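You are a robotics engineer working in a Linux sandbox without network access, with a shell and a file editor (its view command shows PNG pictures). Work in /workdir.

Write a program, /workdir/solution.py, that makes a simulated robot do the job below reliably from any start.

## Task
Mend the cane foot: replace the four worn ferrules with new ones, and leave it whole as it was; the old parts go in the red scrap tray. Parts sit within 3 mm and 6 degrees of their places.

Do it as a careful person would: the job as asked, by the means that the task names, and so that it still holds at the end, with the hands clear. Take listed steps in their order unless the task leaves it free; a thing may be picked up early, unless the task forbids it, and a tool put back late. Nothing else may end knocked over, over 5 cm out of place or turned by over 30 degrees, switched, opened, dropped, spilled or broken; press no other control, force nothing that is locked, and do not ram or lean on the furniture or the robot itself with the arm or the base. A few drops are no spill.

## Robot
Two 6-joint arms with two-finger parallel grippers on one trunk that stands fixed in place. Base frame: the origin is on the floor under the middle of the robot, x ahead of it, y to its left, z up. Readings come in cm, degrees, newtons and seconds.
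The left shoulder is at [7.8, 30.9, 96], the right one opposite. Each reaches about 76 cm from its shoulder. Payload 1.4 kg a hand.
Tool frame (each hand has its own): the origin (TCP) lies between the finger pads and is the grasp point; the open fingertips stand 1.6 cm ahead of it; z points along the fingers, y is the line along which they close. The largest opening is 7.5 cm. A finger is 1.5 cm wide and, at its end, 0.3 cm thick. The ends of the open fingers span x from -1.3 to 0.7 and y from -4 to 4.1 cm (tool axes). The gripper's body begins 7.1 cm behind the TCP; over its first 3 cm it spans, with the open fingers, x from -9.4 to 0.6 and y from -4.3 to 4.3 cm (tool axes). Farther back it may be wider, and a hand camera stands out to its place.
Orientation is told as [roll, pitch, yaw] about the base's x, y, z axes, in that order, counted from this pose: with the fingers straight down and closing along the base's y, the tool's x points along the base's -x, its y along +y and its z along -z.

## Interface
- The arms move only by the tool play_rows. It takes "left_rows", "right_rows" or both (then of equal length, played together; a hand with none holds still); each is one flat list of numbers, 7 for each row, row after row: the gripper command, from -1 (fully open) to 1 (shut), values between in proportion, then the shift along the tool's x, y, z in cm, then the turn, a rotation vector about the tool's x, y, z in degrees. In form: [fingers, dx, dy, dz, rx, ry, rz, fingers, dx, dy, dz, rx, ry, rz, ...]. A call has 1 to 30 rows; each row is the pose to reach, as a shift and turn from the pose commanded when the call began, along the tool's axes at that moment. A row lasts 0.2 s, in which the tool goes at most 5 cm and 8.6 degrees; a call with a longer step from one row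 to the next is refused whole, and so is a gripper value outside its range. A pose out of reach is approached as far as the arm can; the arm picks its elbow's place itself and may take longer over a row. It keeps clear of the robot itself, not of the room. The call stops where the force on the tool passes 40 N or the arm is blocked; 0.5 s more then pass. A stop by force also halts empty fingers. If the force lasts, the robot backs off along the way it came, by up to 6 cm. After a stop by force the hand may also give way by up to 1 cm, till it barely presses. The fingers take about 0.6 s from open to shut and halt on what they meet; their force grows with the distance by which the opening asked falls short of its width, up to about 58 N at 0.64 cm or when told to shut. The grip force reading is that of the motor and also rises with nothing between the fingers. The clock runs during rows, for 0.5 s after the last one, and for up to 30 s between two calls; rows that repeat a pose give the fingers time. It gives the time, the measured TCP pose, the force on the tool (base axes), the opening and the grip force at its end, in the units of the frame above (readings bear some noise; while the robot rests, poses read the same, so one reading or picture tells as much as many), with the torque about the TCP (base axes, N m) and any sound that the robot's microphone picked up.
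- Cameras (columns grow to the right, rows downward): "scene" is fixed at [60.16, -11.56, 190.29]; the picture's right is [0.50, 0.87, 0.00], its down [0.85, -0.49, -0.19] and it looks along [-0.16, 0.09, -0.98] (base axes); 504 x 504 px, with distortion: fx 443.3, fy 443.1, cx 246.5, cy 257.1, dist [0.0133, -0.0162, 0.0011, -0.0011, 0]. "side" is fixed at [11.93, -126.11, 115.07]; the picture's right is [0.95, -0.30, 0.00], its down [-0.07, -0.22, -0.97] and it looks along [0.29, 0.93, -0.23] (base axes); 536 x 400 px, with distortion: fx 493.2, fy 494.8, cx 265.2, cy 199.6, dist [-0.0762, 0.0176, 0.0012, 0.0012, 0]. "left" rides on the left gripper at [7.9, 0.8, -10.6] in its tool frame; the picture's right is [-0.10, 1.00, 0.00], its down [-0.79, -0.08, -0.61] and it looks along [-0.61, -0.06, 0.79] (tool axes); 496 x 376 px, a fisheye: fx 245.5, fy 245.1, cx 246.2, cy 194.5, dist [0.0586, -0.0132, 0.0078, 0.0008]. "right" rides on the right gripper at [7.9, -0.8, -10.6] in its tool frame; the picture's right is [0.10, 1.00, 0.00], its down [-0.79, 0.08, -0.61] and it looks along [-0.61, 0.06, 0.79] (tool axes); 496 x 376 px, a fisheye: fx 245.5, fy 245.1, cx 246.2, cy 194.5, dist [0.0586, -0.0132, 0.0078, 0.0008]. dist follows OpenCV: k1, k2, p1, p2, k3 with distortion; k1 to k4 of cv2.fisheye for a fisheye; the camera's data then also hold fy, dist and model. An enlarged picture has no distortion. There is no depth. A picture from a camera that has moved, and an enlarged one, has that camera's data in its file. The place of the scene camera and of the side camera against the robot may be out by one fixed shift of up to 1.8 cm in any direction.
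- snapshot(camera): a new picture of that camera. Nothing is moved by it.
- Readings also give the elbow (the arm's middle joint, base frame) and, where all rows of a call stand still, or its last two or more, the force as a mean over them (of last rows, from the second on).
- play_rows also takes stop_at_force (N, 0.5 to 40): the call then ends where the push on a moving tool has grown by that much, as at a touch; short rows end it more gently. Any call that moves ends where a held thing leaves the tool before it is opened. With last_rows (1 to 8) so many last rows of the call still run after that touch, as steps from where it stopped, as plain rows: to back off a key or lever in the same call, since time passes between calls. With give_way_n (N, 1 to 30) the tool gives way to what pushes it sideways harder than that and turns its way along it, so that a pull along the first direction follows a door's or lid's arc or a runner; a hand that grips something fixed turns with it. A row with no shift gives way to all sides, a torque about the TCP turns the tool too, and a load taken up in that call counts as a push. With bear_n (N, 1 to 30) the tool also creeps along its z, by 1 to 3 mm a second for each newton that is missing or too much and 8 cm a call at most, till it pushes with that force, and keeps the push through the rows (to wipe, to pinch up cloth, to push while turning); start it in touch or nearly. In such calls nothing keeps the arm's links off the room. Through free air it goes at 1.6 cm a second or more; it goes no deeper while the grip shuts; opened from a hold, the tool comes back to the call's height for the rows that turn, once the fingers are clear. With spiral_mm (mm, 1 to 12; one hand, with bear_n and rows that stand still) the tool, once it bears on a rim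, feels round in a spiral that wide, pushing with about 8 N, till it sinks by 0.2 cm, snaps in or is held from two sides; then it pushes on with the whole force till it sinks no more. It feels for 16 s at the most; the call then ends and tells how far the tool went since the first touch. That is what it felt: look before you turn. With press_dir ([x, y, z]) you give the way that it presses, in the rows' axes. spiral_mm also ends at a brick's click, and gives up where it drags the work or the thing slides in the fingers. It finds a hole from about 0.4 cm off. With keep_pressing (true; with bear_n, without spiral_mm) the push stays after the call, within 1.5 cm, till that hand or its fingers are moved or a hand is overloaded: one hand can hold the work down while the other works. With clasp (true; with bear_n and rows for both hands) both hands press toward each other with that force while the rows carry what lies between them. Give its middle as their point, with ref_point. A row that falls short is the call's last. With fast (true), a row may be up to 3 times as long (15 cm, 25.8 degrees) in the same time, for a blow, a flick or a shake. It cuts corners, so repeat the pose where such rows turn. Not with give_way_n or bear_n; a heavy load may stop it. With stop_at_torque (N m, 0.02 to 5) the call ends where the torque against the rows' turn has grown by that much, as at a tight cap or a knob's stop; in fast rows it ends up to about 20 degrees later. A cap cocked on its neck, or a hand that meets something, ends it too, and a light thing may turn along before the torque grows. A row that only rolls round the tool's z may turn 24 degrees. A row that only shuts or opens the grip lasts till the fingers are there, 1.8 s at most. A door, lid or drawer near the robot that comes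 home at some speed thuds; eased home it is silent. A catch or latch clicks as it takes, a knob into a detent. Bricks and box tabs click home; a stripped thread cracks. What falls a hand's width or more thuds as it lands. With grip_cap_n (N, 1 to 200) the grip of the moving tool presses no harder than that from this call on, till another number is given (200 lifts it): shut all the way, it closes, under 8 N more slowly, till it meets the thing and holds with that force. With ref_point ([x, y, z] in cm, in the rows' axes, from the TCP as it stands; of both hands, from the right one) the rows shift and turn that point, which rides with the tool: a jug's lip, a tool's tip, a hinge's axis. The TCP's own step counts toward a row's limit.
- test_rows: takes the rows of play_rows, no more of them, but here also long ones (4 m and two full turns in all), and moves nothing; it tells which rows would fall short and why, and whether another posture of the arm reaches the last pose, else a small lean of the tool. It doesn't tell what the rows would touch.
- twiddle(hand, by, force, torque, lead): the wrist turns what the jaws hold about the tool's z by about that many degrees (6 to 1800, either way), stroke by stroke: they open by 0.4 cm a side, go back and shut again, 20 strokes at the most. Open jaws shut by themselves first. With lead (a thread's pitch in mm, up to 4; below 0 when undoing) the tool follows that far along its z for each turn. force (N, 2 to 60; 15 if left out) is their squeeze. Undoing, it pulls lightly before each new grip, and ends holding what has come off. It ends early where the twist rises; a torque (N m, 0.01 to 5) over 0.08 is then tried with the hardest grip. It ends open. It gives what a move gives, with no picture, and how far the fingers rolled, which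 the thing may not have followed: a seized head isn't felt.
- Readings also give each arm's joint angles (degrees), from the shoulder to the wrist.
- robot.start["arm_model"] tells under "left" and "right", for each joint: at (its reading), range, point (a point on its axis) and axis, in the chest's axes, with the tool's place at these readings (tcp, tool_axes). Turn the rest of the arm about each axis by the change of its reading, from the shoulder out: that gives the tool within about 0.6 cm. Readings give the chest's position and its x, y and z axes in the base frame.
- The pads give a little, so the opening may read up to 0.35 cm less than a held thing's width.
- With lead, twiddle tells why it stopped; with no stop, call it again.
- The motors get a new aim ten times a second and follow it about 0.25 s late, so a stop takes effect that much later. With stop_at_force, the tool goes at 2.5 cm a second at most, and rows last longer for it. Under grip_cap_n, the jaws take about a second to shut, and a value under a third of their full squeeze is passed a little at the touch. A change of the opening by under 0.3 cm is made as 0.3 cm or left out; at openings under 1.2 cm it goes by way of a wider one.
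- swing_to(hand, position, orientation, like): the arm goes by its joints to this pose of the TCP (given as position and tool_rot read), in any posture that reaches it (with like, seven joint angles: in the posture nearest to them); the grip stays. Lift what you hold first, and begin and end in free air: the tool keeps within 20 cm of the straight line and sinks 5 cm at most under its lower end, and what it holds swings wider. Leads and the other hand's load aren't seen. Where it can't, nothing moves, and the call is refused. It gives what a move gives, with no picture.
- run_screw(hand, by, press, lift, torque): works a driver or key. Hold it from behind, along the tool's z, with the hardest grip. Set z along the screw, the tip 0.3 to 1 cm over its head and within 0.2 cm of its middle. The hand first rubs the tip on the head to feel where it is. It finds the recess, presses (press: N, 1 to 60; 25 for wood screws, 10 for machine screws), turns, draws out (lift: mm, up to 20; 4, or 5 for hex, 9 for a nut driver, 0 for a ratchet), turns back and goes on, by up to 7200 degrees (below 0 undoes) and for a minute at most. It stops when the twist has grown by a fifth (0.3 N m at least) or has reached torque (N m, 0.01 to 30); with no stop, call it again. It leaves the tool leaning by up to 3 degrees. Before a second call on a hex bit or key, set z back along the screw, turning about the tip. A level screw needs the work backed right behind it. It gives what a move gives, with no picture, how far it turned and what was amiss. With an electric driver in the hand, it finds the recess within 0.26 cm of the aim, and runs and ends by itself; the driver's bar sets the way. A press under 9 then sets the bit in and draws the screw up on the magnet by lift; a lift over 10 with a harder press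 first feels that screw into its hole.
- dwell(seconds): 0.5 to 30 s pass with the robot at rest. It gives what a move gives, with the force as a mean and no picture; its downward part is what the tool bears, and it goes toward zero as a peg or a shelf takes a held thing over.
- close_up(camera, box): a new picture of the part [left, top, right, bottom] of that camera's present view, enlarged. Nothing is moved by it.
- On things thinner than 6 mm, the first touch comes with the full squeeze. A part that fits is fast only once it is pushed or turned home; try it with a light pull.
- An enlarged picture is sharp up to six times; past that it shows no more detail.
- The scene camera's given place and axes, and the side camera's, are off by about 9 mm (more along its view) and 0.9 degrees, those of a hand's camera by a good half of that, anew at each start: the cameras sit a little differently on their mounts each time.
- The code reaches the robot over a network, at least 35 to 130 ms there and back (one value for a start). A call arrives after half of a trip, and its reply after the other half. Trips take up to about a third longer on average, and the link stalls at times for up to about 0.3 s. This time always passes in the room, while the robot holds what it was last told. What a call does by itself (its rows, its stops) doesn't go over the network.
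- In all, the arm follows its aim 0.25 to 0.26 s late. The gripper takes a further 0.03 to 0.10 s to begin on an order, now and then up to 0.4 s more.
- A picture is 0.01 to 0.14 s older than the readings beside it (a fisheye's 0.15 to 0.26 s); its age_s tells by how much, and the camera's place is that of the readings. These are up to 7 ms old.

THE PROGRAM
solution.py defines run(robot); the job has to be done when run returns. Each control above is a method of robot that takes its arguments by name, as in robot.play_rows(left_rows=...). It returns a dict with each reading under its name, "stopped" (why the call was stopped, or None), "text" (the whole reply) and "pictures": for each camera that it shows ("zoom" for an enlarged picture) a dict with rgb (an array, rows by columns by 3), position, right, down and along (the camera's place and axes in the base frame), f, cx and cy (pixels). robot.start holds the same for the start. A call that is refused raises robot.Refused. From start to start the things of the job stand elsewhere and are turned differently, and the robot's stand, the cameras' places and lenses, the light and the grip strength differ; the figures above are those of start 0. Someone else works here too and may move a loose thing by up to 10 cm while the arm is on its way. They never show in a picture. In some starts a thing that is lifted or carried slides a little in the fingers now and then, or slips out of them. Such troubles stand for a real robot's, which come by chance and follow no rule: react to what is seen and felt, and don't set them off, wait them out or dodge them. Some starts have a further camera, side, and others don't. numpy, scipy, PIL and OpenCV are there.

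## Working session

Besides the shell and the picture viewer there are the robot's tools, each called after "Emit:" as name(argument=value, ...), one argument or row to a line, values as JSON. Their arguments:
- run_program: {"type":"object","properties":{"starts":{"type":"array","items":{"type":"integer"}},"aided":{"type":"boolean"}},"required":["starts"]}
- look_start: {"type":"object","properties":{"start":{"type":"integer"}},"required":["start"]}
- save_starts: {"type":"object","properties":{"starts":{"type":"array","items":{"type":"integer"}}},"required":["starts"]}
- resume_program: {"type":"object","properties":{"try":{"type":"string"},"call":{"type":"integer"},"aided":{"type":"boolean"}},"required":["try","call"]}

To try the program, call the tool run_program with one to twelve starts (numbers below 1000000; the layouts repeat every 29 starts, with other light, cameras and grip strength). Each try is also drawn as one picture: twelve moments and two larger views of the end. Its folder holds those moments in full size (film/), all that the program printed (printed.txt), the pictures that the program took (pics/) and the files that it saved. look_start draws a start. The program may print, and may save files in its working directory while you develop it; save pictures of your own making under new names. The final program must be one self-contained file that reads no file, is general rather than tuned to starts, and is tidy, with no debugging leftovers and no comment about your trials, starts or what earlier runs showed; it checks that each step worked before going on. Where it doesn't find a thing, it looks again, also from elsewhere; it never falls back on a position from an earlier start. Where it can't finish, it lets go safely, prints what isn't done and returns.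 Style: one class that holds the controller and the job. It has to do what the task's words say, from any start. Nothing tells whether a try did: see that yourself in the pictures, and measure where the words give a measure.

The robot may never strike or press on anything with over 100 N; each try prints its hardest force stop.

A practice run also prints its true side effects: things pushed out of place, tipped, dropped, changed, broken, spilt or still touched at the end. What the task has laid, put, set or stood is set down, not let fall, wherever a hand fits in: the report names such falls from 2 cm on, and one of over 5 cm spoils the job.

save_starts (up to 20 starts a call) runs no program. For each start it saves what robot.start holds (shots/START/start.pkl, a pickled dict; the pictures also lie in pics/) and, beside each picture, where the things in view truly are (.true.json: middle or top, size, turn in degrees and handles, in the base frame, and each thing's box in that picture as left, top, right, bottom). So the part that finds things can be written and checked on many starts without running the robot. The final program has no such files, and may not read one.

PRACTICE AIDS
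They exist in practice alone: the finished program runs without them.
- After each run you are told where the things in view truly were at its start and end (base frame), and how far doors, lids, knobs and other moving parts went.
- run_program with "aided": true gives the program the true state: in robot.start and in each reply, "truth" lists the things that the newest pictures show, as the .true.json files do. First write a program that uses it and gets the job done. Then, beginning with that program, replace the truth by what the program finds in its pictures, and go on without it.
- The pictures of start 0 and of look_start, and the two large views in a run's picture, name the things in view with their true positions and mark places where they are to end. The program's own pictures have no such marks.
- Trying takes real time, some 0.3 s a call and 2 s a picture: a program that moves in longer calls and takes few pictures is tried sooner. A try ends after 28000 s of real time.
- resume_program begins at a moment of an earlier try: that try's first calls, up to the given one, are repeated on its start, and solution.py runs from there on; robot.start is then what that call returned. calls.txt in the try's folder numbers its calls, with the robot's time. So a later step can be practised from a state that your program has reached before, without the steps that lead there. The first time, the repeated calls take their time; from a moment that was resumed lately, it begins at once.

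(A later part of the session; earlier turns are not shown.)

```bash
cd /workdir; wc -l src/*.py; cat src/e_job.py
```

```text
  294 src/a_geom.py
   92 src/b_arm.py
  204 src/c_scene.py
  179 src/d_plan.py
  913 src/e_job.py
 1682 total
from d_plan import *


# ---------------------------------------------------------------- what the hand cameras see

# A finger's outline (x, distance out from the pad, z): along the curved edge, over the tip, up the back.
FINGER_EDGE = np.array([(-4.43, 0, -3.8), (-3.04, 0, -1.7), (-1.64, 0, 0.4), (-0.51, 0, 1.6), (0.55, 0, 1.49),
                        (0.55, 0.27, 1.48), (0.7, 0.43, -0.5), (0.7, 0.92, -2.2), (0.7, 1.64, -3.8)])
FINGER_ROOT = np.array([(0.7, 3.7, -7), (0.7, 0, -7), (-9, 0, -5.7)])
FERRULE_OUTLINE = solid_outline(FERRULE)
ROD_OUTLINE = joined_outline(solid_outline(ROD, 90, floor=-3.0), solid_outline(([(0.72, 0.0)],), 50))


def fit_loose(view, pos, spread, shade):
    """A ferrule at rest near pos. An outline hardly tells a tilt, so lying flat or standing is preferred to leaning."""
    flat = frame_along(ferrule_axis(rad(np.arange(0, 360, 20)), LYING))
    leaning = frame_along(ferrule_axis(*grid(rad(np.arange(0, 360, 30)), rad([60, 105]))))
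    kinds = ((flat, [2, 2, 8], 0.05), (frame_along(np.array([UP, -UP])), [2, 2, 0.01], 0.05), (leaning, [6, 6, 8], 0))
    fits = [(fit_outline(view, FERRULE_OUTLINE, pos, rots, spread, rad(lean), shade), bonus) for rots, lean, bonus in kinds]
    return max(fits, key=lambda pair: pair[0].rank + pair[1])[0]


def fit_seated(view, pos, spread, shade):
    """A ferrule on a leg."""
    return fit_outline(view, FERRULE_OUTLINE, pos, [np.eye(3)], spread, rad([2.5, 2.5, 0.01]), shade)


def fit_rod(view, top, spread):
    """The top of a bare leg. The gap between two legs has a like outline, but not one colour all the way down."""
    def patchiness(pos, rot):
        across = np.outer(np.linspace(-0.6, 0.6, 7), unit(np.cross(pos - view.pos, rot[:, 2])))
        pixels = project(view, pos + across - np.linspace(0.9, 2.8, 8)[:, None, None] * rot[:, 2])
        pixels = pixels[np.all(in_picture(view, pixels) & (sample(view.hidden, pixels) < 0.5), axis=1)]
        return 2 * max(sample(tones(view.rgb), pixels).std(axis=0).mean() - 0.08, 0) if len(pixels) > 2 else 0

    return fit_outline(view, ROD_OUTLINE, top, [np.eye(3)], spread, rad([2.5, 2.5, 0.01]), "other",
                       tries=8 if spread > 0.5 else 3, flaw=patchiness)


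def fit_held(view, hold, width):
    """A new ferrule in the fingers. It may have slid or swung, and is squeezed oval unless it is at a leg's top."""
    pos, rot = view.tool
    oval = np.diag([1, np.interp(width, [2.75, 2.94, 3.08], [0.91, 0.94, 1.0]), 1])
    best = None
    for slide, pivot in ((0, 0), (1.2, 0), (0, -20), (0, 20), (0, -40), (0, 40)):
        swing = turn([0, rad(pivot), 0])
        place = pos + rot @ (PINCH + swing @ (hold.pos - PINCH)) - slide * UP
        fit = fit_outline(view, FERRULE_OUTLINE, place, [rot @ oval @ frame_along(swing @ hold.axis)],
                          [0.35, 0.2, 0.35], rad([1, 5, 1]), "black", frame=rot)
        if best is None or fit.score > best.score + 0.05:
            best = fit
        if best.score > 0.72:
            break
    return best


def calibrate_lens(picture, pos, rot, opening):
    """The hand camera's pose in the tool frame: as given, and as the fingers in its picture show it to be."""
    lens = view_of(picture)
    lens.pos, lens.rot = (lens.pos - pos) @ rot, rot.T @ lens.rot
    given = lens.pos, lens.rot
    finger = FINGER_EDGE + [0, opening / 2, 0]
    fit = fit_outline(lens, line_outline([finger, finger[::-1] * [1, -1, 1]]), np.zeros(3), [np.eye(3)],
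                      0.4, rad(0.5), "black")
    if fit.score > 0.35:
        lens.pos, lens.rot = (lens.pos - fit.pos) @ fit.rot, fit.rot.T @ lens.rot
    return given, lens


def cover_hull(view, corners):
    """Marks a convex thing as hiding what lies behind it."""
    edges = np.linspace(corners[:, None], corners[None], 6).reshape(-1, 3)
    cv2.fillConvexPoly(view.hidden, cv2.convexHull(np.clip(project(view, edges), -9999, 9999).astype(np.int32)), 1.0)


def arm_shadow(view, arm, joints):
    """The pixels of a fixed camera that an arm would cover."""
    centres, radii = arm_balls(arm, joints, arm.opening, arm.hold)
    sizes = view.f[0] * (radii + 1) / np.maximum((centres - view.pos) @ view.rot[:, 2], 5)
    covered = np.zeros_like(view.hidden)
    for (u, v), size in zip(np.clip(project(view, centres), -9999, 9999), sizes):
        cv2.circle(covered, (int(u), int(v)), int(size), 1.0, -1)
    return covered


def nearby(pos, things, reach):
    """How many of the things lie within reach of a place, as seen from above."""
    return sum(np.linalg.norm((thing.pos - pos)[:2]) < reach for thing in things)


def mouth_offset(ferrule, rod):
    """How far a ferrule's mouth is above a leg's top, and how far beside it."""
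    offset = ferrule.pos - 2 * ferrule.axis - rod.pos
    gap = offset @ rod.axis
    return gap, np.linalg.norm(offset - gap * rod.axis)


class CaneMender:
    """Leads both arms and does the job with them. A step that goes wrong raises RuntimeError and is taken anew."""

    def __init__(self, robot):
        self.robot = robot
        self.reading = robot.start
        self.told = ""                      # the whole reply to the last move, with what was heard
        self.chest = np.array(robot.start["chest position"], float)
        self.arms = [self.wake(hand) for hand in HANDS]
        self.views = {name: view_of(picture) for name, picture in robot.start["pictures"].items()}
        self.scene_shift = np.zeros(3)      # how far the scene camera is from its given place
        self.table = self.chest[2] - 22     # a usual working height, until the cane foot is measured
        self.tabletop, self.paper = table_regions(self.views["scene"], self.table)
        self.fitter = self.helper = self.cane = self.tray = self.board = None
        self.legs, self.loose = [], []      # loose: the ferrules on the table or in the tray
        self.missed = []                    # where a hand has worked in vain, and how it was turned
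        self.survey_due = self.recovery_due = False

    def wake(self, hand):
        arm = arm_geometry(self.robot.start, hand)
        pos, rot = read_pose(self.robot.start, hand)
        arm.name, arm.opening, arm.hold, arm.parked = hand, FULL_OPENING, None, False
        arm.aim = arm.joints = inverse(arm, pos, rot)[0]
        arm.sag, arm.way, arm.friction = np.zeros(6), np.zeros(6), FRICTION.copy()
        arm.tray_failures = 0               # how often the arm has found no way into the tray
        arm.mount, arm.lens = calibrate_lens(self.robot.start["pictures"][hand], pos, rot, self.width(arm))
        return arm

    # ------------------------------------------------------------ moving

    def pose(self, arm):
        return read_pose(self.reading, arm.name)

    def width(self, arm):
        return self.reading[arm.name + "_gripper_width"]

    def send(self, arm, aims, **options):
        """Plays one row for each commanded posture. Tells why they were stopped, if they were."""
        fingers = float(np.clip(1 - 2 * arm.opening / FULL_OPENING, -1, 1))
        for first in range(0, len(aims), 30):
            here, frame = forward(arm, arm.aim)
            pos, rot = forward(arm, aims[first:first + 30])
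            rows = np.c_[np.full(len(pos), fingers), (pos - here) @ frame, np.degrees(turn_vector(frame.T @ rot))]
            self.reading = self.robot.play_rows(**{arm.name + "_rows": rows.ravel().tolist()}, **options)
            arm.joints, arm.aim = inverse(arm, *self.pose(arm))[0], aims[first:first + 30][-1]
            self.told, stopped = self.reading["text"], self.reading["stopped"]
            if "out of reach" in self.told:
                stopped = stopped or "unable to reach a pose"
            if stopped:
                self.stay(arm)
                return stopped
        return None

    def stay(self, arm):
        """Commands the pose that the arm has now. Rows count from the command, so after a stop it is set anew."""
        arm.aim, arm.way = arm.joints + arm.sag, np.zeros(6)
        pos, rot = forward(arm, arm.aim)
        angles = Rotation.from_matrix(rot @ FINGERS_DOWN).as_euler("xyz", degrees=True)
        with suppress(self.robot.Refused):
            self.reading = self.robot.swing_to(hand=arm.name, position=pos.tolist(), orientation=angles.tolist(),
                                               like=list(self.reading[arm.name + "_joint angles"]))
            arm.joints = inverse(arm, *self.pose(arm))[0]
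            self.told += self.reading["text"]

    def follow(self, arm, stretches, pace=1.0, touch=False, **options):
        """Leads the arm through stretches of postures, commanding ahead of them by what the joints will trail.

        Where no touch is expected, the trailing is learnt from where the arm comes to rest, and a stop is an error."""
        before, aims = arm.joints, [arm.aim]
        for stretch in stretches:
            path = [aims[-1]]
            for joints in stretch:
                if joints is not before:
                    arm.way = np.clip(arm.way + (joints - before) / rad(0.1), -1, 1)
                path.append(np.clip(joints + arm.sag + arm.friction * arm.way, *arm.limits + rad([[2], [-2]])))
                before = joints
            aims += list(paced(arm, np.array(path), pace))
        arm.parked = False
        stopped = self.send(arm, np.array(aims[1:] + aims[-1:]), **options)
        if touch:
            return
        if stopped:
            raise RuntimeError(f"the {arm.name} arm was {stopped}")
        if np.linalg.norm(self.pose(arm)[0] - forward(arm, before)[0]) > 3 or np.abs(before - arm.joints).max() > rad(7):
            arm.sag = np.zeros(6)
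            self.stay(arm)
            raise RuntimeError(f"something holds the {arm.name} arm back")
        miss = np.clip(before - arm.joints, -rad(1.5), rad(1.5))
        arm.sag = np.clip(arm.sag + 0.45 * miss, -rad(4), rad(4))
        arm.friction = np.clip(arm.friction + 0.15 * miss * arm.way, 0.3 * FRICTION, 3 * FRICTION)

    def move(self, arm, pos, rot=None, **how):
        """Takes the tool straight to a pose nearby."""
        here, frame = self.pose(arm)
        parts = np.linspace(0, 1, 7)[1:, None]
        rots = turn(parts * turn_vector((frame if rot is None else rot) @ frame.T)) @ frame
        self.follow(arm, [inverse(arm, here + parts * (pos - here), rots)[0]], **how)

    def lift(self, arm, height=HOVER):
        pos, _ = self.pose(arm)
        self.move(arm, pos + height * UP, pace=0.6)

    def grip(self, arm, opening, force=200):
        arm.opening = opening
        self.send(arm, np.array([arm.aim] * 2), grip_cap_n=force)

    def bear(self, arm, joints, *forces, **how):
        """From a posture at which the tool is held fast, pulls up with each force in turn (below zero: pushes)."""
        self.follow(arm, [[joints + strain(arm, joints, force * UP)] for force in forces], touch=True, **how)

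    def tugs(self, arm, joints, way):
        """Pulls up (way 1) or pushes down (way -1) on what the hand has seized, harder after each yield.

        Soft joints must be commanded far past the posture for a high force. In plain rows the robot allows that
        only for a moment, so the last tugs are made under its own force control."""
        for force in (28, 36):
            self.bear(arm, joints, way * force, way * force, 16 if way > 0 else -3)
            yield
        for force in (28, 40):
            direction = way * UP @ forward(arm, arm.aim)[1]
            self.bear(arm, joints, *[way * force] * 5, bear_n=30, press_dir=direction.tolist())
            self.stay(arm)
            yield

    def travel(self, arm, goal):
        """Takes the arm to a posture, round whatever is in the way."""
        other = self.arms[arm is self.arms[0]]
        room = self.room()
        centres, radii = (part[-24::2] for part in arm_balls(other, other.joints, other.opening))
        room.blocks += [block(centre, [0, 0, 0], rounding=radius + 3) for centre, radius in zip(centres, radii)]
        stretches = route(room, arm, goal)
        if stretches is None:
            raise RuntimeError(f"no free way for the {arm.name} arm")
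        self.follow(arm, [stretch[1:] for stretch in stretches], pace=0.6 if arm.hold else 1.0)

    def hover(self, arm, pos, rot, height=HOVER):
        """Brings the tool over a pose, with the other arm out of the way."""
        for other in self.arms:
            if other is not arm and not other.parked:
                self.park(other)
        self.travel(arm, inverse(arm, pos + height * UP, rot)[0])

    def sink_to(self, arm, pos, rot):
        """Comes to a pose from above, every joint always from the same side, so that it then sinks straight on."""
        goal, above = inverse(arm, np.array([pos, pos + UP]), np.array([rot, rot]))[0]
        side = np.where(np.abs(above - goal) > rad(0.1), np.sign(above - goal), 1)
        back = goal + side * np.maximum(np.abs(above - goal), rad(0.6))
        self.follow(arm, [[back], [goal]], pace=0.3)

    def park(self, arm, wanted=None):
        """Draws an arm in on its own side, or else where it hides the least of the wanted places of the table."""
        view = self.views["scene"]
        pixels = project(view, np.dstack([PLAN_XY, np.full(PLAN_XY.shape[:2], self.table)])[::6, ::6])
        bearings = (30, 45, 15) if wanted is None else (30, 45, 15, 0, -20, -40)
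        wanted = (self.work_area() if wanted is None else wanted)[::6, ::6]
        outward = np.sign(arm.base[1] - self.chest[1])
        postures = [np.r_[outward * rad(bearing), TUCKED] for bearing in bearings]
        best = int(np.argmin([np.sum(sample(arm_shadow(view, arm, joints), pixels) * wanted) + 3 * k
                              for k, joints in enumerate(postures)]))
        if np.abs(postures[best] - arm.joints).max() > rad(5):
            self.travel(arm, postures[best])
        arm.parked = bearings[best] > 0

    # ------------------------------------------------------------ looking

    def look(self, camera, point=None, radius=None):
        """A view in the base frame; with a point, an enlarged one of the ball around it."""
        arm = next((arm for arm in self.arms if arm.name == camera), None)
        if point is None:
            view = view_of(self.robot.snapshot(camera=camera)["pictures"][camera])
        else:
            wide = self.views[camera] if arm is None else arm.lens
            if arm is not None:
                pos, rot = self.pose(arm)
                point = (point - pos) @ rot
            size = np.array(wide.rgb.shape[1::-1])
            half = np.clip(wide.f[0] * radius / np.linalg.norm(point - wide.pos), size[0] / 12, size.min() / 2 - 1)
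            middle = np.clip(project(wide, point), half, size - half)
            box = [int(edge) for edge in np.r_[middle - half, middle + half]]
            view = view_of(self.robot.close_up(camera=camera, box=box)["pictures"]["zoom"])
< truncated lines 285-630 >
...rm, holds, leg) for arm in self.arms])
        onward = np.min(handling + finishing[..., None], axis=(0, 1), initial=30) - spots[spot, 2]
        for _ in range(2):
            relayed = handling + RELAY + np.min(handling + onward, axis=2, keepdims=True)
            onward = np.minimum(onward, relayed.min(axis=(0, 1)) - spots[spot, 2])
        to_cane = np.linalg.norm((np.linspace(origin, places, 12) - self.cane.pos)[..., :2], axis=2).min(axis=0)
        onward += 0.02 * np.linalg.norm(places - origin, axis=1) + 2 * (to_cane < 11)
        # A ferrule that can't be laid flat is let go tilted, and sinks onto its side.
        best = np.argsort(onward.reshape(len(spots), -1))[:, :3] + np.flatnonzero(way == 0)[:, None]
        tilted, tilt = grid(best.ravel(), rad([100, 115]))
        station, tilt = np.r_[np.arange(len(spot)), tilted], np.r_[np.full(len(spot), LYING), tilt]
        axes = ferrule_axis(way[station], tilt)
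        return np.c_[places[station, :2], self.table + resting_height(axes)], axes, onward[station] + 10 * (tilt - LYING)

    def plan_pick(self, ferrule, leg):
        """The arm, hold and tool rotation for a loose ferrule that make the rest of its way the easiest."""
        room, options, stations = self.room([ferrule]), [], None
        for arm in (self.fitter, self.helper):
            costs, _, rot = best_poses(room, arm, HOLDS, ferrule.pos[None], ferrule.axis[None])
            costs = costs[:, 0] + [hold.cost for hold in HOLDS]
            possible = np.flatnonzero(costs < costs.min() + 6)
            if not len(possible):
                continue
            holds = [HOLDS[k] for k in possible]
            stations = stations or self.way_stations(ferrule.pos, leg, ferrule)
            laying = best_poses(room, arm, holds, *stations[:2], rises=(0, HOVER))[0]
            onward = np.minimum(self.finishing_costs(arm, holds, leg), RELAY + np.min(laying + stations[2], axis=1))
            options += [(costs[k] + rest, arm, HOLDS[k], rot[k, 0]) for k, rest in zip(possible, onward)]
        if not any(np.isfinite(option[0]) for option in options):
            raise RuntimeError("no way to pick up a ferrule")
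        return min(options, key=lambda option: option[0])[1:]

    def sight_loose(self, arm, ferrule):
        """A loose ferrule's pose as the hand camera sees it; if it isn't at its place, it is looked for around there."""
        for spread, clear in ((1.0, 0.45), (2.5, 0.65)):
            view = self.look(arm.name, ferrule.pos, 3 + 2.5 * spread)
            seen = fit_loose(view, ferrule.pos, [spread, spread, 0.7], "grey" if ferrule.worn else "black")
            nearest = min(self.loose, key=lambda other: np.linalg.norm(other.pos - seen.pos))
            if seen.score > clear and nearest is ferrule:
                lowest = self.table + resting_height(seen.axis) - 0.6
                seen.pos = on_level(view, project(view, seen.pos), max(seen.pos[2], lowest))
                return seen
        raise RuntimeError("a ferrule is not where it was seen")

    def approach(self, ferrule, leg):
        """Brings a hand over a loose ferrule. If that lies otherwise than thought, the grasp is planned anew.

        Gives the arm, the hold, the tool's rotation and the ferrule as last seen (None if no two looks agree)."""
        for _ in range(3):
            arm, hold, rot = self.plan_pick(ferrule, leg)
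            arm.opening = FULL_OPENING
            self.hover(arm, ferrule.pos - rot @ hold.pos, rot)
            seen = self.sight_loose(arm, ferrule)
            aimed = turn_between(ferrule.axis, seen.axis) @ rot
            if (np.linalg.norm(seen.pos - ferrule.pos) < 2.5 and angle_between(seen.axis, ferrule.axis) < rad(14)
                    and inverse(arm, seen.pos - aimed @ hold.pos, aimed)[1] > rad(2)):
                return arm, hold, rot, seen
            ground = np.clip(seen.pos[2] - resting_height(seen.axis), self.table, self.table + BOARD_HEIGHT)
            ferrule.axis, ferrule.pos = seen.axis, np.r_[seen.pos[:2], ground + resting_height(seen.axis)]
        return arm, hold, rot, None

    def fetch(self, ferrule, leg):
        """Picks a loose ferrule up."""
        with self.trying(ferrule.pos, np.zeros((3, 3))):
            arm, hold, rot, seen = self.approach(ferrule, leg)
        with self.trying(ferrule.pos, rot):
            if seen is None:
                raise RuntimeError("the hand camera can't tell how a ferrule lies")
            self.take_hold(arm, hold, seen, turn_between(ferrule.axis, seen.axis) @ rot, LIGHT_GRIP)
        arm.hold = Record(**vars(hold), worn=ferrule.worn, offered=None)
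        self.loose = [other for other in self.loose if other is not ferrule]
        self.lift(arm)
        self.check_hold(arm)

    def lay_down(self, arm, leg):
        """Lays the ferrule in the hand on the table, so that it can next be taken for the leg, or for the tray."""
        places, axes, onward = self.way_stations(self.pose(arm)[0], leg)
        costs, pos, rot = best_poses(self.room(), arm, [arm.hold], places, axes)
        best = int(np.argmin(costs[0] + onward))
        pose = pos[0, best], rot[0, best]
        if not np.isfinite(costs[0, best]):
            pose = self.resting_pose(arm, places * [1, 1, 0] + self.table * UP, onward)
        if pose is None:
            raise RuntimeError("no way to lay a ferrule down")
        self.hover(arm, *pose, 3)
        self.set_down(arm, *pose)

    # ------------------------------------------------------------ putting the new ferrules on

    def sight_held(self, leg_top, spread):
        """A view of the ferrule in the fitter's hand and of the leg's top, and that ferrule's pose. Updates the hold."""
        arm, hold = self.fitter, self.fitter.hold
        self.check_hold(arm)
        pos, rot = self.pose(arm)
        ends = np.array([pos + rot @ hold.pos + 1.5 * UP, leg_top - 2.2 * UP])
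        view = self.look(arm.name, ends.mean(axis=0), np.linalg.norm(ends[0] - ends[1]) / 2 + spread)
        held = fit_held(view, hold, self.width(arm))
        if held.score < 0.5:
            raise RuntimeError("the ferrule in the hand is not to be seen")
        pos, rot = view.tool
        hold.pos, hold.axis = (held.pos - pos) @ rot, held.axis @ rot
        cover_hull(view, held.pos + np.vstack([r * heading(np.arange(12) * np.pi / 6) + s * UP
                                               for r, s in ((1.3, -2.05), (1.7, 2))]) @ held.rot.T)
        return view, held

    def put_on(self, leg, pos, rot):
        """Lines the ferrule's mouth up with the leg by sight, slides it on and lets go."""
        arm = self.fitter
        arm.hold.offered = leg
        top, axes, spread = leg.seat + ROD_TOP * UP, [UP], 0.8
        self.hover(arm, pos + leg.seat - leg.pos, rot, ROD_TOP + 5.3)
        leg.state = "loose"                 # should the ferrule get away from here on, it may end on the leg
        for attempt in range(16):
            view, held = self.sight_held(top, spread)
            rod = fit_rod(view, top, spread)
            if rod.score < 0.5:
                if spread > 0.5:
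                    raise RuntimeError("the bare leg is not to be seen")
                self.lift(arm, 2)
                spread = 0.8
                continue
            axes.append(rod.axis)
            top, rod.axis, spread = rod.pos, unit(np.median(axes, axis=0)), 0.25
            gap, aside = mouth_offset(held, rod)
            if 0 < gap < 1.1 and aside < 0.15 + 0.01 * attempt and angle_between(held.axis, rod.axis) < rad(5):
                if self.slide_on(held, rod):
                    break
                self.move(arm, self.pose(arm)[0] + 2 * UP, pace=0.4, touch=True)
                continue
            if gap < 0.1:
                self.move(arm, self.pose(arm)[0] + (1.0 - gap) * UP, touch=True)
            askew = angle_between(rot @ arm.hold.axis, rod.axis)
            rot = turn_between(rot @ arm.hold.axis, rod.axis) @ rot
            along, off = place_held(arm.hold)
            if rot[2, 2] > -np.cos(rad(78)) or along > 2.5 or off > 0.9:
                raise RuntimeError("a ferrule has shifted in the fingers")
            height = 2.6 + min(7 * max(askew - rad(3), 0), 2)
            self.sink_to(arm, top + height * rod.axis - rot @ arm.hold.pos, rot)
        else:
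            raise RuntimeError("a ferrule doesn't go onto its leg")
        self.grip(arm, 5.0)
        arm.hold = None
        self.lift(arm, 4)

    def slide_on(self, held, rod):
        """Lowers the ferrule's mouth onto the leg and works it down in small circles. Tells whether it went on."""
        arm, quarters = self.fitter, np.arange(9)
        pos, rot = self.pose(arm)
        ahead = unit(rot[:, 2] * [1, 1, 0])
        circles = -0.15 * ahead - 0.35 * turn(np.outer(quarters * np.pi / 2, -UP)) @ ahead
        way = np.vstack([circles - np.outer(0.2 + 0.15 * quarters, UP), -0.1 * ahead - 1.5 * UP])
        start = pos - (mouth_offset(held, rod)[0] + 0.3) * UP
        self.move(arm, start, rot, pace=0.2, touch=True)
        for _ in range(3):
            self.follow(arm, [[inverse(arm, place, rot)[0]] for place in start + way], pace=0.4, touch=True)
            held = self.sight_held(rod.pos, 0.25)[1]
            gap, aside = mouth_offset(held, rod)
            if gap < -0.9 and aside < 0.5:
                return True
            if gap > -0.15 or aside > 0.4:
                break
            pos, rot = self.pose(arm)
            start = pos + (2 + place_held(arm.hold)[0]) * (rod.axis - held.axis)
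        return False

    def press_home(self, leg):
        """Takes the ferrule anew from above and pushes it home. If no snap is heard, tries it with a light pull."""
        arm, hold = self.fitter, self.seize(leg)
        self.bear(arm, arm.joints, -8, pace=0.3)
        joints = arm.joints
        if not any("heard: snap" in self.told for _ in self.tugs(arm, joints, -1)):
            self.bear(arm, joints + arm.sag, 10, 10, pace=0.3)
            pos, rot = self.pose(arm)
            if (pos + rot @ hold.pos - leg.seat)[2] > 1.3:
                self.pull_off(leg, hold)
                raise RuntimeError("a new ferrule doesn't hold on its leg")
            self.bear(arm, joints, -3, pace=0.3)
        self.grip(arm, 5.0)
        leg.state = "done"
        self.lift(arm)

    # ------------------------------------------------------------ the job

    def step(self):
        """Does the next thing that is due. Tells whether there was one."""
        def leg_that_is(state):
            return next((leg for leg in self.legs if leg.state == state), None)

        def effort(ferrule):
            return np.linalg.norm(ferrule.pos - self.cane.pos) + 50 * self.misses(ferrule)

        holder = next((arm for arm in self.arms if arm.hold), None)
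        strays = [each for each in self.loose if each.worn and not self.in_tray(each) and self.misses(each) < 3]
        spares = [each for each in self.loose if not each.worn]
        leg = leg_that_is("bare")
        if self.recovery_due:
            self.recover()
        elif self.board is None:
            self.find_cane()
            self.register()
        elif holder and holder.hold.worn:
            self.scrap(holder)
            self.survey_due |= not leg_that_is("worn")
        elif holder:
            self.deliver(holder, leg)
        elif self.survey_due or self.tray is None:
            self.survey()
        elif leg_that_is("worn"):          # those nearest to the tray first, since they stand in the way to it
            leg = min((leg for leg in self.legs if leg.state == "worn"), key=lambda leg: np.linalg.norm(leg.pos - self.tray.pos))
            self.pull_off(leg, self.seize(leg))
        elif strays and min(arm.tray_failures for arm in self.arms) < 2:
            self.fetch(min(strays, key=effort), None)
        elif leg_that_is("loose"):
            self.press_home(leg_that_is("loose"))
            self.survey_due = not (leg and spares)
        elif leg and spares:
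            self.fetch(min(spares, key=effort), leg)
        else:
            return False
        return True

    def deliver(self, arm, leg):
        """Puts the new ferrule in the hand on the leg, or else lays it down where it can be taken better."""
        offered, leg = arm.hold.offered, arm.hold.offered or leg or self.legs[0]
        cost, pos, rot = (part[0] for part in self.fitting_poses(leg, [arm.hold]))
        if arm is self.fitter and leg.state == "bare" and np.isfinite(cost) and not offered:
            with self.trying(pos, rot):
                self.put_on(leg, pos, rot)
            return
        self.lay_down(arm, leg)
        if offered:
            leg.state = "bare"

    def recover(self):
        """After a step has gone wrong: frees the hands that hold nothing loose, and has the table looked over."""
        self.recovery_due, self.survey_due = False, bool(self.board)
        for arm in self.arms:
            if not arm.parked:
                self.stay(arm)
            if arm.hold:
                self.send(arm, np.array([arm.aim] * 8))
                arm.hold = arm.hold if self.width(arm) > 1.5 else None
            if not arm.hold and arm.opening < 3:
                self.grip(arm, 5.0)
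            pos, _ = self.pose(arm)
            if pos[2] < self.table + FOOT_HEIGHT + 4 and not arm.parked:
                self.move(arm, pos + 4 * UP, touch=True)

    def withdraw(self):
        """Sets down whatever is still held and draws both arms in."""
        for arm in self.arms:
            if arm.hold:
                self.lay_down(arm, self.legs[0])
        for arm in self.arms:
            self.park(arm)

    @contextmanager
    def trying(self, pos, rot):
        """Notes a place, and the tool's rotation at it, as missed if the enclosed steps go wrong."""
        self.missed.append(Record(pos=pos, rot=rot))
        yield
        self.missed.pop()

    def attempt(self, action):
        """What the action returns, or None if it goes wrong."""
        try:
            return action()
        except (RuntimeError, self.robot.Refused) as mishap:
            print("Trouble:", mishap)
            self.recovery_due = True
            return None

    def run(self):
        mishaps = 0
        for _ in range(120):
            busy = self.attempt(self.step)
            mishaps += busy is None
            if busy is False or mishaps > 14:
                break
        if self.recovery_due:
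            self.attempt(self.recover)
        self.attempt(self.withdraw)
        fitted, scrapped = sum(leg.state == "done" for leg in self.legs), min(self.scrapped(self.loose), 4)
        if fitted < 4 or scrapped < 4:
            print(f"Not done: {4 - fitted} new ferrules are not fitted, {4 - scrapped} worn ones are not in the tray.")
        else:
            print("Done: four new ferrules are fitted, and the worn ones are in the scrap tray.")


def run(robot):
    CaneMender(robot).run()
```

```bash
cd /workdir; sed -n 283,470p src/e_job.py
```

```text
            if point is None:
                self.views[camera] = view
            return view
        rot = view.rot @ arm.mount[1].T
        pos = view.pos - rot @ arm.mount[0]
        view.pos, view.rot, view.tool = pos + rot @ arm.lens.pos, rot @ arm.lens.rot, (pos, rot)
        finger = np.vstack([FINGER_EDGE, FINGER_ROOT]) + [0, self.width(arm) / 2, 0]
        for corners in (finger, finger * [1, -1, 1], np.c_[tuple(grid([-9.4, 0.7], [-6, 6], [-7, -10]))]):
            cover_hull(view, pos + corners @ rot.T)
        return view

    def work_area(self):
        near = np.min([np.linalg.norm(PLAN_XY - arm.base[:2], axis=2) for arm in self.arms], axis=0) < 72
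        return (near & (self.paper < 0)) * np.where(self.tabletop > 0, 1.0, 0.3 * (self.tabletop > -25))

    def scene_views(self):
        """Pictures of the scene camera, the arms each time uncovering what they hid before."""
        wanted = self.work_area()
        for _ in range(3):
            for arm in self.arms:
                self.park(arm, wanted)
            view = self.look("scene")
            yield view
            wanted = wanted * np.where(plan_of(view, self.table, view.hidden) > 0.5, 5, 0.2)

    def hand_views(self):
        """Pictures of the hand cameras from above the table."""
        for arm in self.arms:
            for bearing in rad([-40, 0, 40]):
                pos, rot = arm.base + 36 * heading(bearing) + (self.table + 26) * UP, tool_rotation(bearing, 0.1)
                if plan_value(self.tabletop, pos[None])[0] > -15:
                    self.hover(arm, pos, rot, 0)
                    yield self.look(arm.name)

    def find_cane(self):
        for view in self.scene_views():
            tops, _ = guess_cane(view, self.table + FOOT_HEIGHT)
            zoom = self.look("scene", tops.mean(axis=0), 14)
            fits = [fit_outline(zoom, FERRULE_OUTLINE, top - 2 * UP, [np.eye(3)], [0.4, 0.4, 0.3], 0.005, "grey", tries=2)
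                    for top in tops]
            good = np.array([fit.score for fit in fits]) > 0.4
            if good.sum() >= 3:
                break
        else:
            raise RuntimeError("the cane foot is not to be seen")
        seen = on_level(zoom, project(zoom, [fit.pos + 1.5 * UP for fit in fits]), tops[0, 2] - 0.5)[good] @ [1, 1j, 0]
        stretch, middle = np.polyfit(LEG_PLACES[good] @ [1, 1j, 0], seen, 1)
        middle = zoom.pos + ([middle.real, middle.imag, tops[0, 2] - 0.5] - zoom.pos) / abs(stretch)
        self.table = middle[2] + 0.5 - FOOT_HEIGHT
        self.cane = Record(pos=np.r_[middle[:2], self.table], rot=turn(np.angle(stretch) * UP))
        self.fitter, self.helper = sorted(self.arms, key=lambda arm: np.linalg.norm(arm.base - self.cane.pos))
        self.legs = [Record(pos=self.cane.pos + self.cane.rot @ place + (FOOT_HEIGHT - 2) * UP, state="worn")
                     for place in LEG_PLACES]
        self.legs.sort(key=lambda leg: np.linalg.norm(leg.pos - self.fitter.base))
        self.tabletop, self.paper = table_regions(view, self.table)

    def register(self):
        """Finds how far the scene camera is off, by looking at a ferrule from close by."""
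        leg = self.legs[0]
        pos, rot, _ = self.leg_grasp(leg)
        expected = leg.pos
        for height, spread in ((9.0, 1.8), (HOVER, 0.8)):
            self.hover(self.fitter, pos + expected - leg.pos, rot, height)
            seen = fit_seated(self.look(self.fitter.name, expected, 2.8 + 2 * spread), expected, spread, "grey")
            if seen.score < 0.4:
                raise RuntimeError("the hand camera doesn't see the ferrule that the scene camera shows")
            expected = seen.pos
        shift = expected - leg.pos
        self.scene_shift, self.table = self.scene_shift + shift, self.table + shift[2]
        for thing in (self.cane, self.views["scene"], *self.legs):
            thing.pos = thing.pos + shift
        for leg in self.legs:
            leg.seat = leg.pos              # where the hand camera sees the middle of a seated ferrule
        self.map_table(self.views["scene"])

    def map_table(self, view, anew=True):
        """Notes where the table's top, the peg board and the tray are. A further view only adds to that."""
        regions = table_regions(view, self.table)
        self.tabletop, self.paper = regions if anew else np.maximum(regions, (self.tabletop, self.paper))
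        board = find_board(view, self.table, self.tabletop > 4)
        if self.board is None or board.score > (0.9 if anew else 1) * self.board.score:
            self.board = board
        tray = find_tray(view, self.table, self.tabletop > -15)
        if tray.share > 0.5 and (anew or self.tray is None):
            for ferrule in filter(self.in_tray, self.loose):
                ferrule.pos = ferrule.pos + tray.pos - self.tray.pos
            self.tray = tray

    def in_tray(self, ferrule):
        return self.tray is not None and bool(depth_in_tray(self.tray, ferrule.pos) > 0.5)

    def scrapped(self, loose):
        return sum(ferrule.worn and self.in_tray(ferrule) for ferrule in loose)

    def survey(self):
        """Finds the tray and all ferrules that are not on a leg or in a hand."""
        found = []
        for k, view in enumerate(chain(self.scene_views(), self.hand_views())):
            if view.camera == "scene":
                self.map_table(view, anew=k == 0)
            self.add_ferrules(view, found, first=k == 0)
            if self.tray is not None and not self.lacking(found):
                break
        if self.tray is None:
            raise RuntimeError("the scrap tray is not to be seen")
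        hidden = [old for old in self.loose if old.worn and self.in_tray(old) and not nearby(old.pos, found, 2.8)]
        found += hidden[:max(self.scrapped(self.loose) - self.scrapped(found), 0)]
        found.sort(key=lambda ferrule: 0.1 * self.misses(ferrule) - ferrule.score - self.scrapped([ferrule]))
        self.loose, self.survey_due = [], False
        for worn in (False, True):          # of more finds than there are ferrules, the least credible are left out
            self.loose += [ferrule for ferrule in found if ferrule.worn == worn][:self.at_large(worn)]

    def at_large(self, worn):
        """How many ferrules of a kind are neither on a leg nor in a hand."""
        on_legs = sum(leg.state in (("worn",) if worn else ("loose", "done")) for leg in self.legs)
        return max(4 - on_legs - sum(arm.hold.worn == worn for arm in self.arms if arm.hold), 0)

    def lacking(self, found):
        """The kinds (worn or not) of which a loose ferrule is neither among these nor known to be in the tray."""
        kinds = [ferrule.worn for ferrule in found if self.misses(ferrule) < 2]
        kinds += [True] * (self.scrapped(self.loose) - self.scrapped(found))
        return [worn for worn in (False, True) if kinds.count(worn) < self.at_large(worn)]

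    def misses(self, ferrule):
        return nearby(ferrule.pos, self.missed, 2.2)

    def add_ferrules(self, view, found, first):
        """Takes a closer look at each spot that may be a loose ferrule. Later views only add what is lacking."""
        spots = rubber_spots(plan_of(view, self.table + 1.5)) * np.sqrt(self.work_area())
        spots *= plan_of(view, self.table + 1.5, view.hidden) < 0.5
        zoom, apart = None, 2.2 if view.camera == "scene" else 5.0
        for x, y, strength in peaks(spots, 24, 2.5):
            spot = np.array([x, y, self.table + 1.5])
            if strength < (0.16 if self.lacking(found) else 0.35 if first else np.inf):
                break
            if self.on_cane(view, spot) or nearby(spot, found, apart):
                continue
            if zoom is None or not in_picture(zoom, project(zoom, spot + 3.5 * heading(np.arange(6)))).all():
                zoom = self.look(view.camera, spot, 9)
            fit = fit_loose(zoom, spot, [0.5, 0.5, 0.4], "grey")
            pos, worn = self.at_rest(zoom, fit), looks_worn(zoom, fit)
            if (fit.score > 0.72 and not self.on_cane(view, pos) and not nearby(pos, found, apart)
                    and (first or worn in self.lacking(found))):
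                found.append(Record(pos=pos, axis=fit.axis, worn=worn, score=fit.score))

    def on_cane(self, view, spot):
        """Whether what shows at this spot is a part of the cane foot or its clamp."""
        ray = np.linspace(spot, spot + (view.pos - spot) * FOOT_HEIGHT / (view.pos - spot)[2], 12)
        return any(distance_to(part, ray).min() < 0 for part in self.cane_blocks())

    def at_rest(self, view, ferrule):
        """The place on a ferrule's line of sight at which it rests on the table or the peg board."""
        ends = ferrule.pos + np.outer([-1.6, 1.6], ferrule.axis)
        inside = np.abs((ends - self.board.pos) @ turn(self.board.yaw * UP))[:, :2].max(axis=1) < BOARD_HALF - 0.4
        height = self.table + resting_height(ferrule.axis) + BOARD_HEIGHT * inside.all()
        return on_level(view, project(view, ferrule.pos), height)

    # ------------------------------------------------------------ what is in the way

    def cane_blocks(self, without=()):
        blocks = [block(self.cane.pos + 2 * UP, [6.2, 6.2, 2.2], self.cane.rot)]
        for leg in self.legs:
            bend = np.r_[leg.pos[:2], self.table + 5.6]
            blocks.append(bar(self.cane.pos + 4.6 * UP, bend, 1.0))
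            if not any(leg is other for other in without):
                blocks.append(bar(bend, leg.pos, 1.0) if leg.state == "bare" else bar(bend + 2 * UP, leg.pos + UP, 1.7))
        return blocks

    def room(self, without=()):
        """Everything that a hand has to keep clear of, but for the things it is after."""
        plate = block(self.chest + [3, 0, -12], [11.3, 41.5, 2.2])        # on which the arms stand
        blocks = [plate, bar(self.chest - 60 * UP, self.chest + 70 * UP, 8)]
        blocks += [bar(arm.base + plate.pos[2] * UP, arm.base + self.chest[2] * UP, 6) for arm in self.arms]
        if self.cane:
            blocks += self.cane_blocks(without)
        if self.tray:
            rot = turn(self.tray.yaw * UP)
            for side in ([1, 0], [-1, 0], [0, 1], [0, -1]):
                middle = self.tray.pos + rot @ np.r_[side * TRAY_HALF, TRAY_HEIGHT / 2]
                blocks.append(block(middle, np.r_[np.abs(side[::-1]) * TRAY_HALF, TRAY_HEIGHT / 2], rot))
        if self.board:
            rot = turn(self.board.yaw * UP)
            blocks.append(block(self.board.pos, [BOARD_HALF, BOARD_HALF, BOARD_HEIGHT], rot, soft=True))
            blocks += [block(self.board.pos + rot @ peg, [0, 0, 2.1], rounding=0.8, soft=True) for peg in PEG_PLACES]
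        blocks += [bar(other.pos - 0.8 * other.axis, other.pos + other.axis, 1.6, soft=True)
                   for other in self.loose if not any(other is thing for thing in without)]
        return Record(table=self.table, tabletop=self.tabletop, paper=self.paper, plate=plate, blocks=blocks,
                      missed=self.missed)
```

```bash
cd /workdir; sed -n 470,635p src/e_job.py
```

```text
                      missed=self.missed)

    # ------------------------------------------------------------ taking the worn ferrules off

    def leg_grasp(self, leg):
        """The tool's pose and hold for a ferrule on a leg: nearly upright, where the arm is stiffest along the leg."""
        slopes = rad(np.arange(0, 46, 3))
        holds = [hold_across(slope, HEAD, pinch=np.array([-0.4, 0, -0.1])) for slope in slopes]
        costs, pos, rot = best_poses(self.room([leg]), self.fitter, holds, leg.pos[None], UP[None], rises=(0, 3, 6))
        best = int(np.argmin(costs[:, 0] + 12 * (slopes - rad(12)) ** 2))
        if not np.isfinite(costs[best, 0]):
            raise RuntimeError("a leg is out of reach")
        return pos[best, 0], rot[best, 0], holds[best]

    def take_hold(self, arm, hold, seen, rot, force):
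        """Goes down round a ferrule that the hand camera has just seen, and shuts the fingers on it."""
        pos = seen.pos - rot @ hold.pos
        arm.opening = hold.width + 1.6
        for _ in range(4):
            self.sink_to(arm, pos + 3 * UP, rot)
            miss = np.linalg.norm(self.pose(arm)[0] - pos - 3 * UP)
            if miss < 0.3:
                break
        if miss > 1.0:
            raise RuntimeError(f"the {arm.name} hand doesn't get over a ferrule")
        self.move(arm, pos, rot, pace=0.25, touch=True)
        self.grip(arm, 0, force)
        if self.width(arm) > hold.width + 0.1:
            if self.reading[arm.name + "_force"][2] > 8:    # fingertips that are pressed to the table can't slide
                self.move(arm, self.pose(arm)[0] + 0.2 * UP, rot, touch=True)
            self.grip(arm, 0, force)
        if not 1.9 < self.width(arm) < hold.width + 0.3:
            raise RuntimeError(f"the {arm.name} hand shut on {self.width(arm):.1f} cm, which is no ferrule")

    def seize(self, leg):
        """Takes a firm hold of the ferrule on a leg. A leg that turns out to have none is noted as bare."""
        arm = self.fitter
        pos, rot, hold = self.leg_grasp(leg)
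        arm.opening, hold.worn, hold.offered = FULL_OPENING, leg.state == "worn", None
        with self.trying(pos, rot):
            self.hover(arm, pos, rot)
            view = self.look(arm.name, leg.seat, 4.4)
            seen = fit_seated(view, leg.seat, 0.8, "grey" if hold.worn else "black")
            if seen.score < 0.5:
                if fit_rod(view, leg.seat + ROD_TOP * UP, 0.8).score > max(seen.score, 0.45):
                    leg.state = "bare"
                raise RuntimeError("no ferrule is to be seen on a leg")
            if hold.worn:
                leg.seat = seen.pos
            self.take_hold(arm, hold, seen, turn_between(UP, seen.axis) @ rot, FIRM_GRIP)
        return hold

    def pull_off(self, leg, hold):
        """Pulls the seized ferrule off its leg."""
        arm = self.fitter
        (start, rot), joints = self.pose(arm), arm.joints
        for _ in self.tugs(arm, joints, 1):
            if self.pose(arm)[0][2] - start[2] > 2:
                break
        else:
            self.bear(arm, joints, 0)
            raise RuntimeError("a ferrule doesn't come off its leg")
        self.move(arm, start + max(6, self.pose(arm)[0][2] - start[2]) * UP, rot, touch=True)
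        self.check_hold(arm)
        arm.hold, leg.state = hold, "bare"

    def scrap(self, arm):
        """Sets the worn ferrule in the hand down on a free part of the tray's floor."""
        floor = np.c_[tuple(grid(np.linspace(-6.5, 6.5, 14), np.linspace(-4, 4, 9), [0.4]))]
        pose = self.resting_pose(arm, self.tray.pos + floor @ turn(self.tray.yaw * UP).T, np.zeros(len(floor)))
        if pose is None:
            arm.tray_failures += 1
            self.lay_down(arm, None)
            return
        self.hover(arm, *pose, 6)
        if not arm.hold.offered and tray_has_moved(self.look("scene"), self.tray):
            arm.hold.offered = self.tray
            self.survey()
            return
        self.set_down(arm, *pose)

    def resting_pose(self, arm, spots, spot_costs):
        """The best tool pose for setting the ferrule in the hand down on one of the spots, whichever way up.

        Where the hand doesn't fit in, it may let go a finger's width above the ground."""
        rng, count = np.random.default_rng(0), 60000
        spot, drop = rng.integers(len(spots), size=count), rng.choice([0, 0, 0.6, 1.2], count)
        rot = tool_rotation(*rad([rng.uniform(-180, 180, count), rng.uniform(0, 66, count), rng.normal(0, 6, count)]))
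        places = spots[spot] + np.outer(drop + resting_height(rot @ arm.hold.axis), UP)
        pos = places - rot @ arm.hold.pos
        some = np.flatnonzero(inverse(arm, pos, rot)[1] > rad(4))[:6000]
        costs, places, pos, rot = (spot_costs[spot] + 1.5 * drop)[some], places[some], pos[some], rot[some]
        costs += pose_costs(self.room(), arm, pos, rot, arm.hold.width + 1.0, rises=(0, 3, 6))
        here, frame = self.pose(arm)
        costs += np.linalg.norm(rot - frame, axis=(1, 2)) + 0.02 * np.linalg.norm(pos - here, axis=1)
        costs += ~stays_put(rot @ arm.hold.axis)
        for other in self.loose:
            apart = np.linalg.norm((places - other.pos)[:, :2], axis=1)
            costs += np.where(apart > 3.8, 2 * np.maximum(5 - apart, 0) ** 2, np.inf)
        return (pos[np.argmin(costs)], rot[np.argmin(costs)]) if np.isfinite(costs).any() else None

    def set_down(self, arm, pos, rot):
        hold = arm.hold
        self.move(arm, pos - 0.2 * UP, rot, pace=0.5, touch=True)
        self.check_hold(arm)
        self.grip(arm, hold.width + 1.0)
        arm.hold = None
        self.loose.append(Record(pos=pos + rot @ hold.pos, axis=rot @ hold.axis, worn=hold.worn, score=0.8))
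        self.survey_due |= not stays_put(self.loose[-1].axis)
        self.lift(arm, 6)

    def check_hold(self, arm):
        if self.width(arm) < 1.5:
            raise RuntimeError(f"a ferrule has slipped out of the {arm.name} hand")

    # ------------------------------------------------------------ bringing the new ferrules

    def fitting_poses(self, leg, holds):
        """For each hold: the cost and the tool's pose for putting a ferrule on a leg with both in side view."""
        room = self.room([leg])
        for other in self.legs:
            if other is not leg:
                in_line = leg.pos + 14 * unit(leg.pos - other.pos)
                room.blocks.append(bar(in_line - 3 * UP, in_line + 6 * UP, 1.0, soft=True))
        costs, pos, rot = best_poses(room, self.fitter, holds, leg.pos[None], UP[None], rises=(0, 3, 5.5))
        tilts = np.arcsin(-rot[:, 0, 2, 0])
        usable = np.array([abs(hold.axis[1]) < 0.3 and place_held(hold)[0] > 0.2 for hold in holds]) & (tilts > rad(38))
        return np.where(usable, costs[:, 0] + 2 * np.maximum(tilts - rad(50), 0), np.inf), pos[:, 0], rot[:, 0]

    def finishing_costs(self, arm, holds, leg):
        """For each hold, what it costs the arm to bring a ferrule to the leg; with no leg, to the tray."""
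        if leg is None:
            return np.full(len(holds), 9 * arm.tray_failures + max(np.linalg.norm((self.tray.pos - arm.base)[:2]) - 70, 0))
        return self.fitting_poses(leg, holds)[0] if arm is self.fitter else np.full(len(holds), np.inf)

    def way_stations(self, origin, leg, ferrule=None):
        """Free places to lay a ferrule down, each with an axis and the cost of its way from origin to its goal."""
        room = self.room([ferrule])
        spots = np.dstack([PLAN_XY, np.full(PLAN_XY.shape[:2], self.table + 1.4)])
        space = np.min([distance_to(obstacle, spots) for obstacle in room.blocks] + [self.tabletop, -self.paper], axis=0)
        reaches = [np.linalg.norm(PLAN_XY - arm.base[:2], axis=2) for arm in (self.fitter, self.helper)]
        bother = (0.1 * np.maximum(8 - space, 0) ** 2 + 0.02 * np.linalg.norm(spots - (leg or self.tray).pos, axis=2)
                  + 0.01 * np.maximum(np.min(reaches, axis=0) - 44, 0) ** 2 + 0.1 * np.maximum(12 - self.tabletop, 0))
        bother[(space < 4) | (reaches[0] > 58)] = 9
        shared, own = bother + 0.05 * np.maximum(reaches[1] - 54, 0) ** 2, np.where(reaches[1] > 56, bother, 9)
        spots = np.vstack([peaks(-shared, 8, 5), peaks(-own, 8, 5)])
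        spots = spots[spots[:, 2] > -8]
        if not len(spots):
            raise RuntimeError("no room to lay a ferrule down")
        spot, way = grid(np.arange(len(spots)), rad(np.arange(0, 360, 20)))
        axes, holds = ferrule_axis(way, LYING), NECK_HOLDS[::2]
        places = np.c_[spots[spot, :2], self.table + resting_height(axes)]
        handling = np.array([best_poses(room, arm, holds, places, axes, rises=(0, HOVER))[0] for arm in self.arms])
        finishing = np.array([self.finishing_costs(arm, holds, leg) for arm in self.arms])
        onward = np.min(handling + finishing[..., None], axis=(0, 1), initial=30) - spots[spot, 2]
        for _ in range(2):
            relayed = handling + RELAY + np.min(handling + onward, axis=2, keepdims=True)
            onward = np.minimum(onward, relayed.min(axis=(0, 1)) - spots[spot, 2])
        to_cane = np.linalg.norm((np.linspace(origin, places, 12) - self.cane.pos)[..., :2], axis=2).min(axis=0)
        onward += 0.02 * np.linalg.norm(places - origin, axis=1) + 2 * (to_cane < 11)
        # A ferrule that can't be laid flat is let go tilted, and sinks onto its side.
        best = np.argsort(onward.reshape(len(spots), -1))[:, :3] + np.flatnonzero(way == 0)[:, None]
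        tilted, tilt = grid(best.ravel(), rad([100, 115]))
        station, tilt = np.r_[np.arange(len(spot)), tilted], np.r_[np.full(len(spot), LYING), tilt]
        axes = ferrule_axis(way[station], tilt)
        return np.c_[places[station, :2], self.table + resting_height(axes)], axes, onward[station] + 10 * (tilt - LYING)
```

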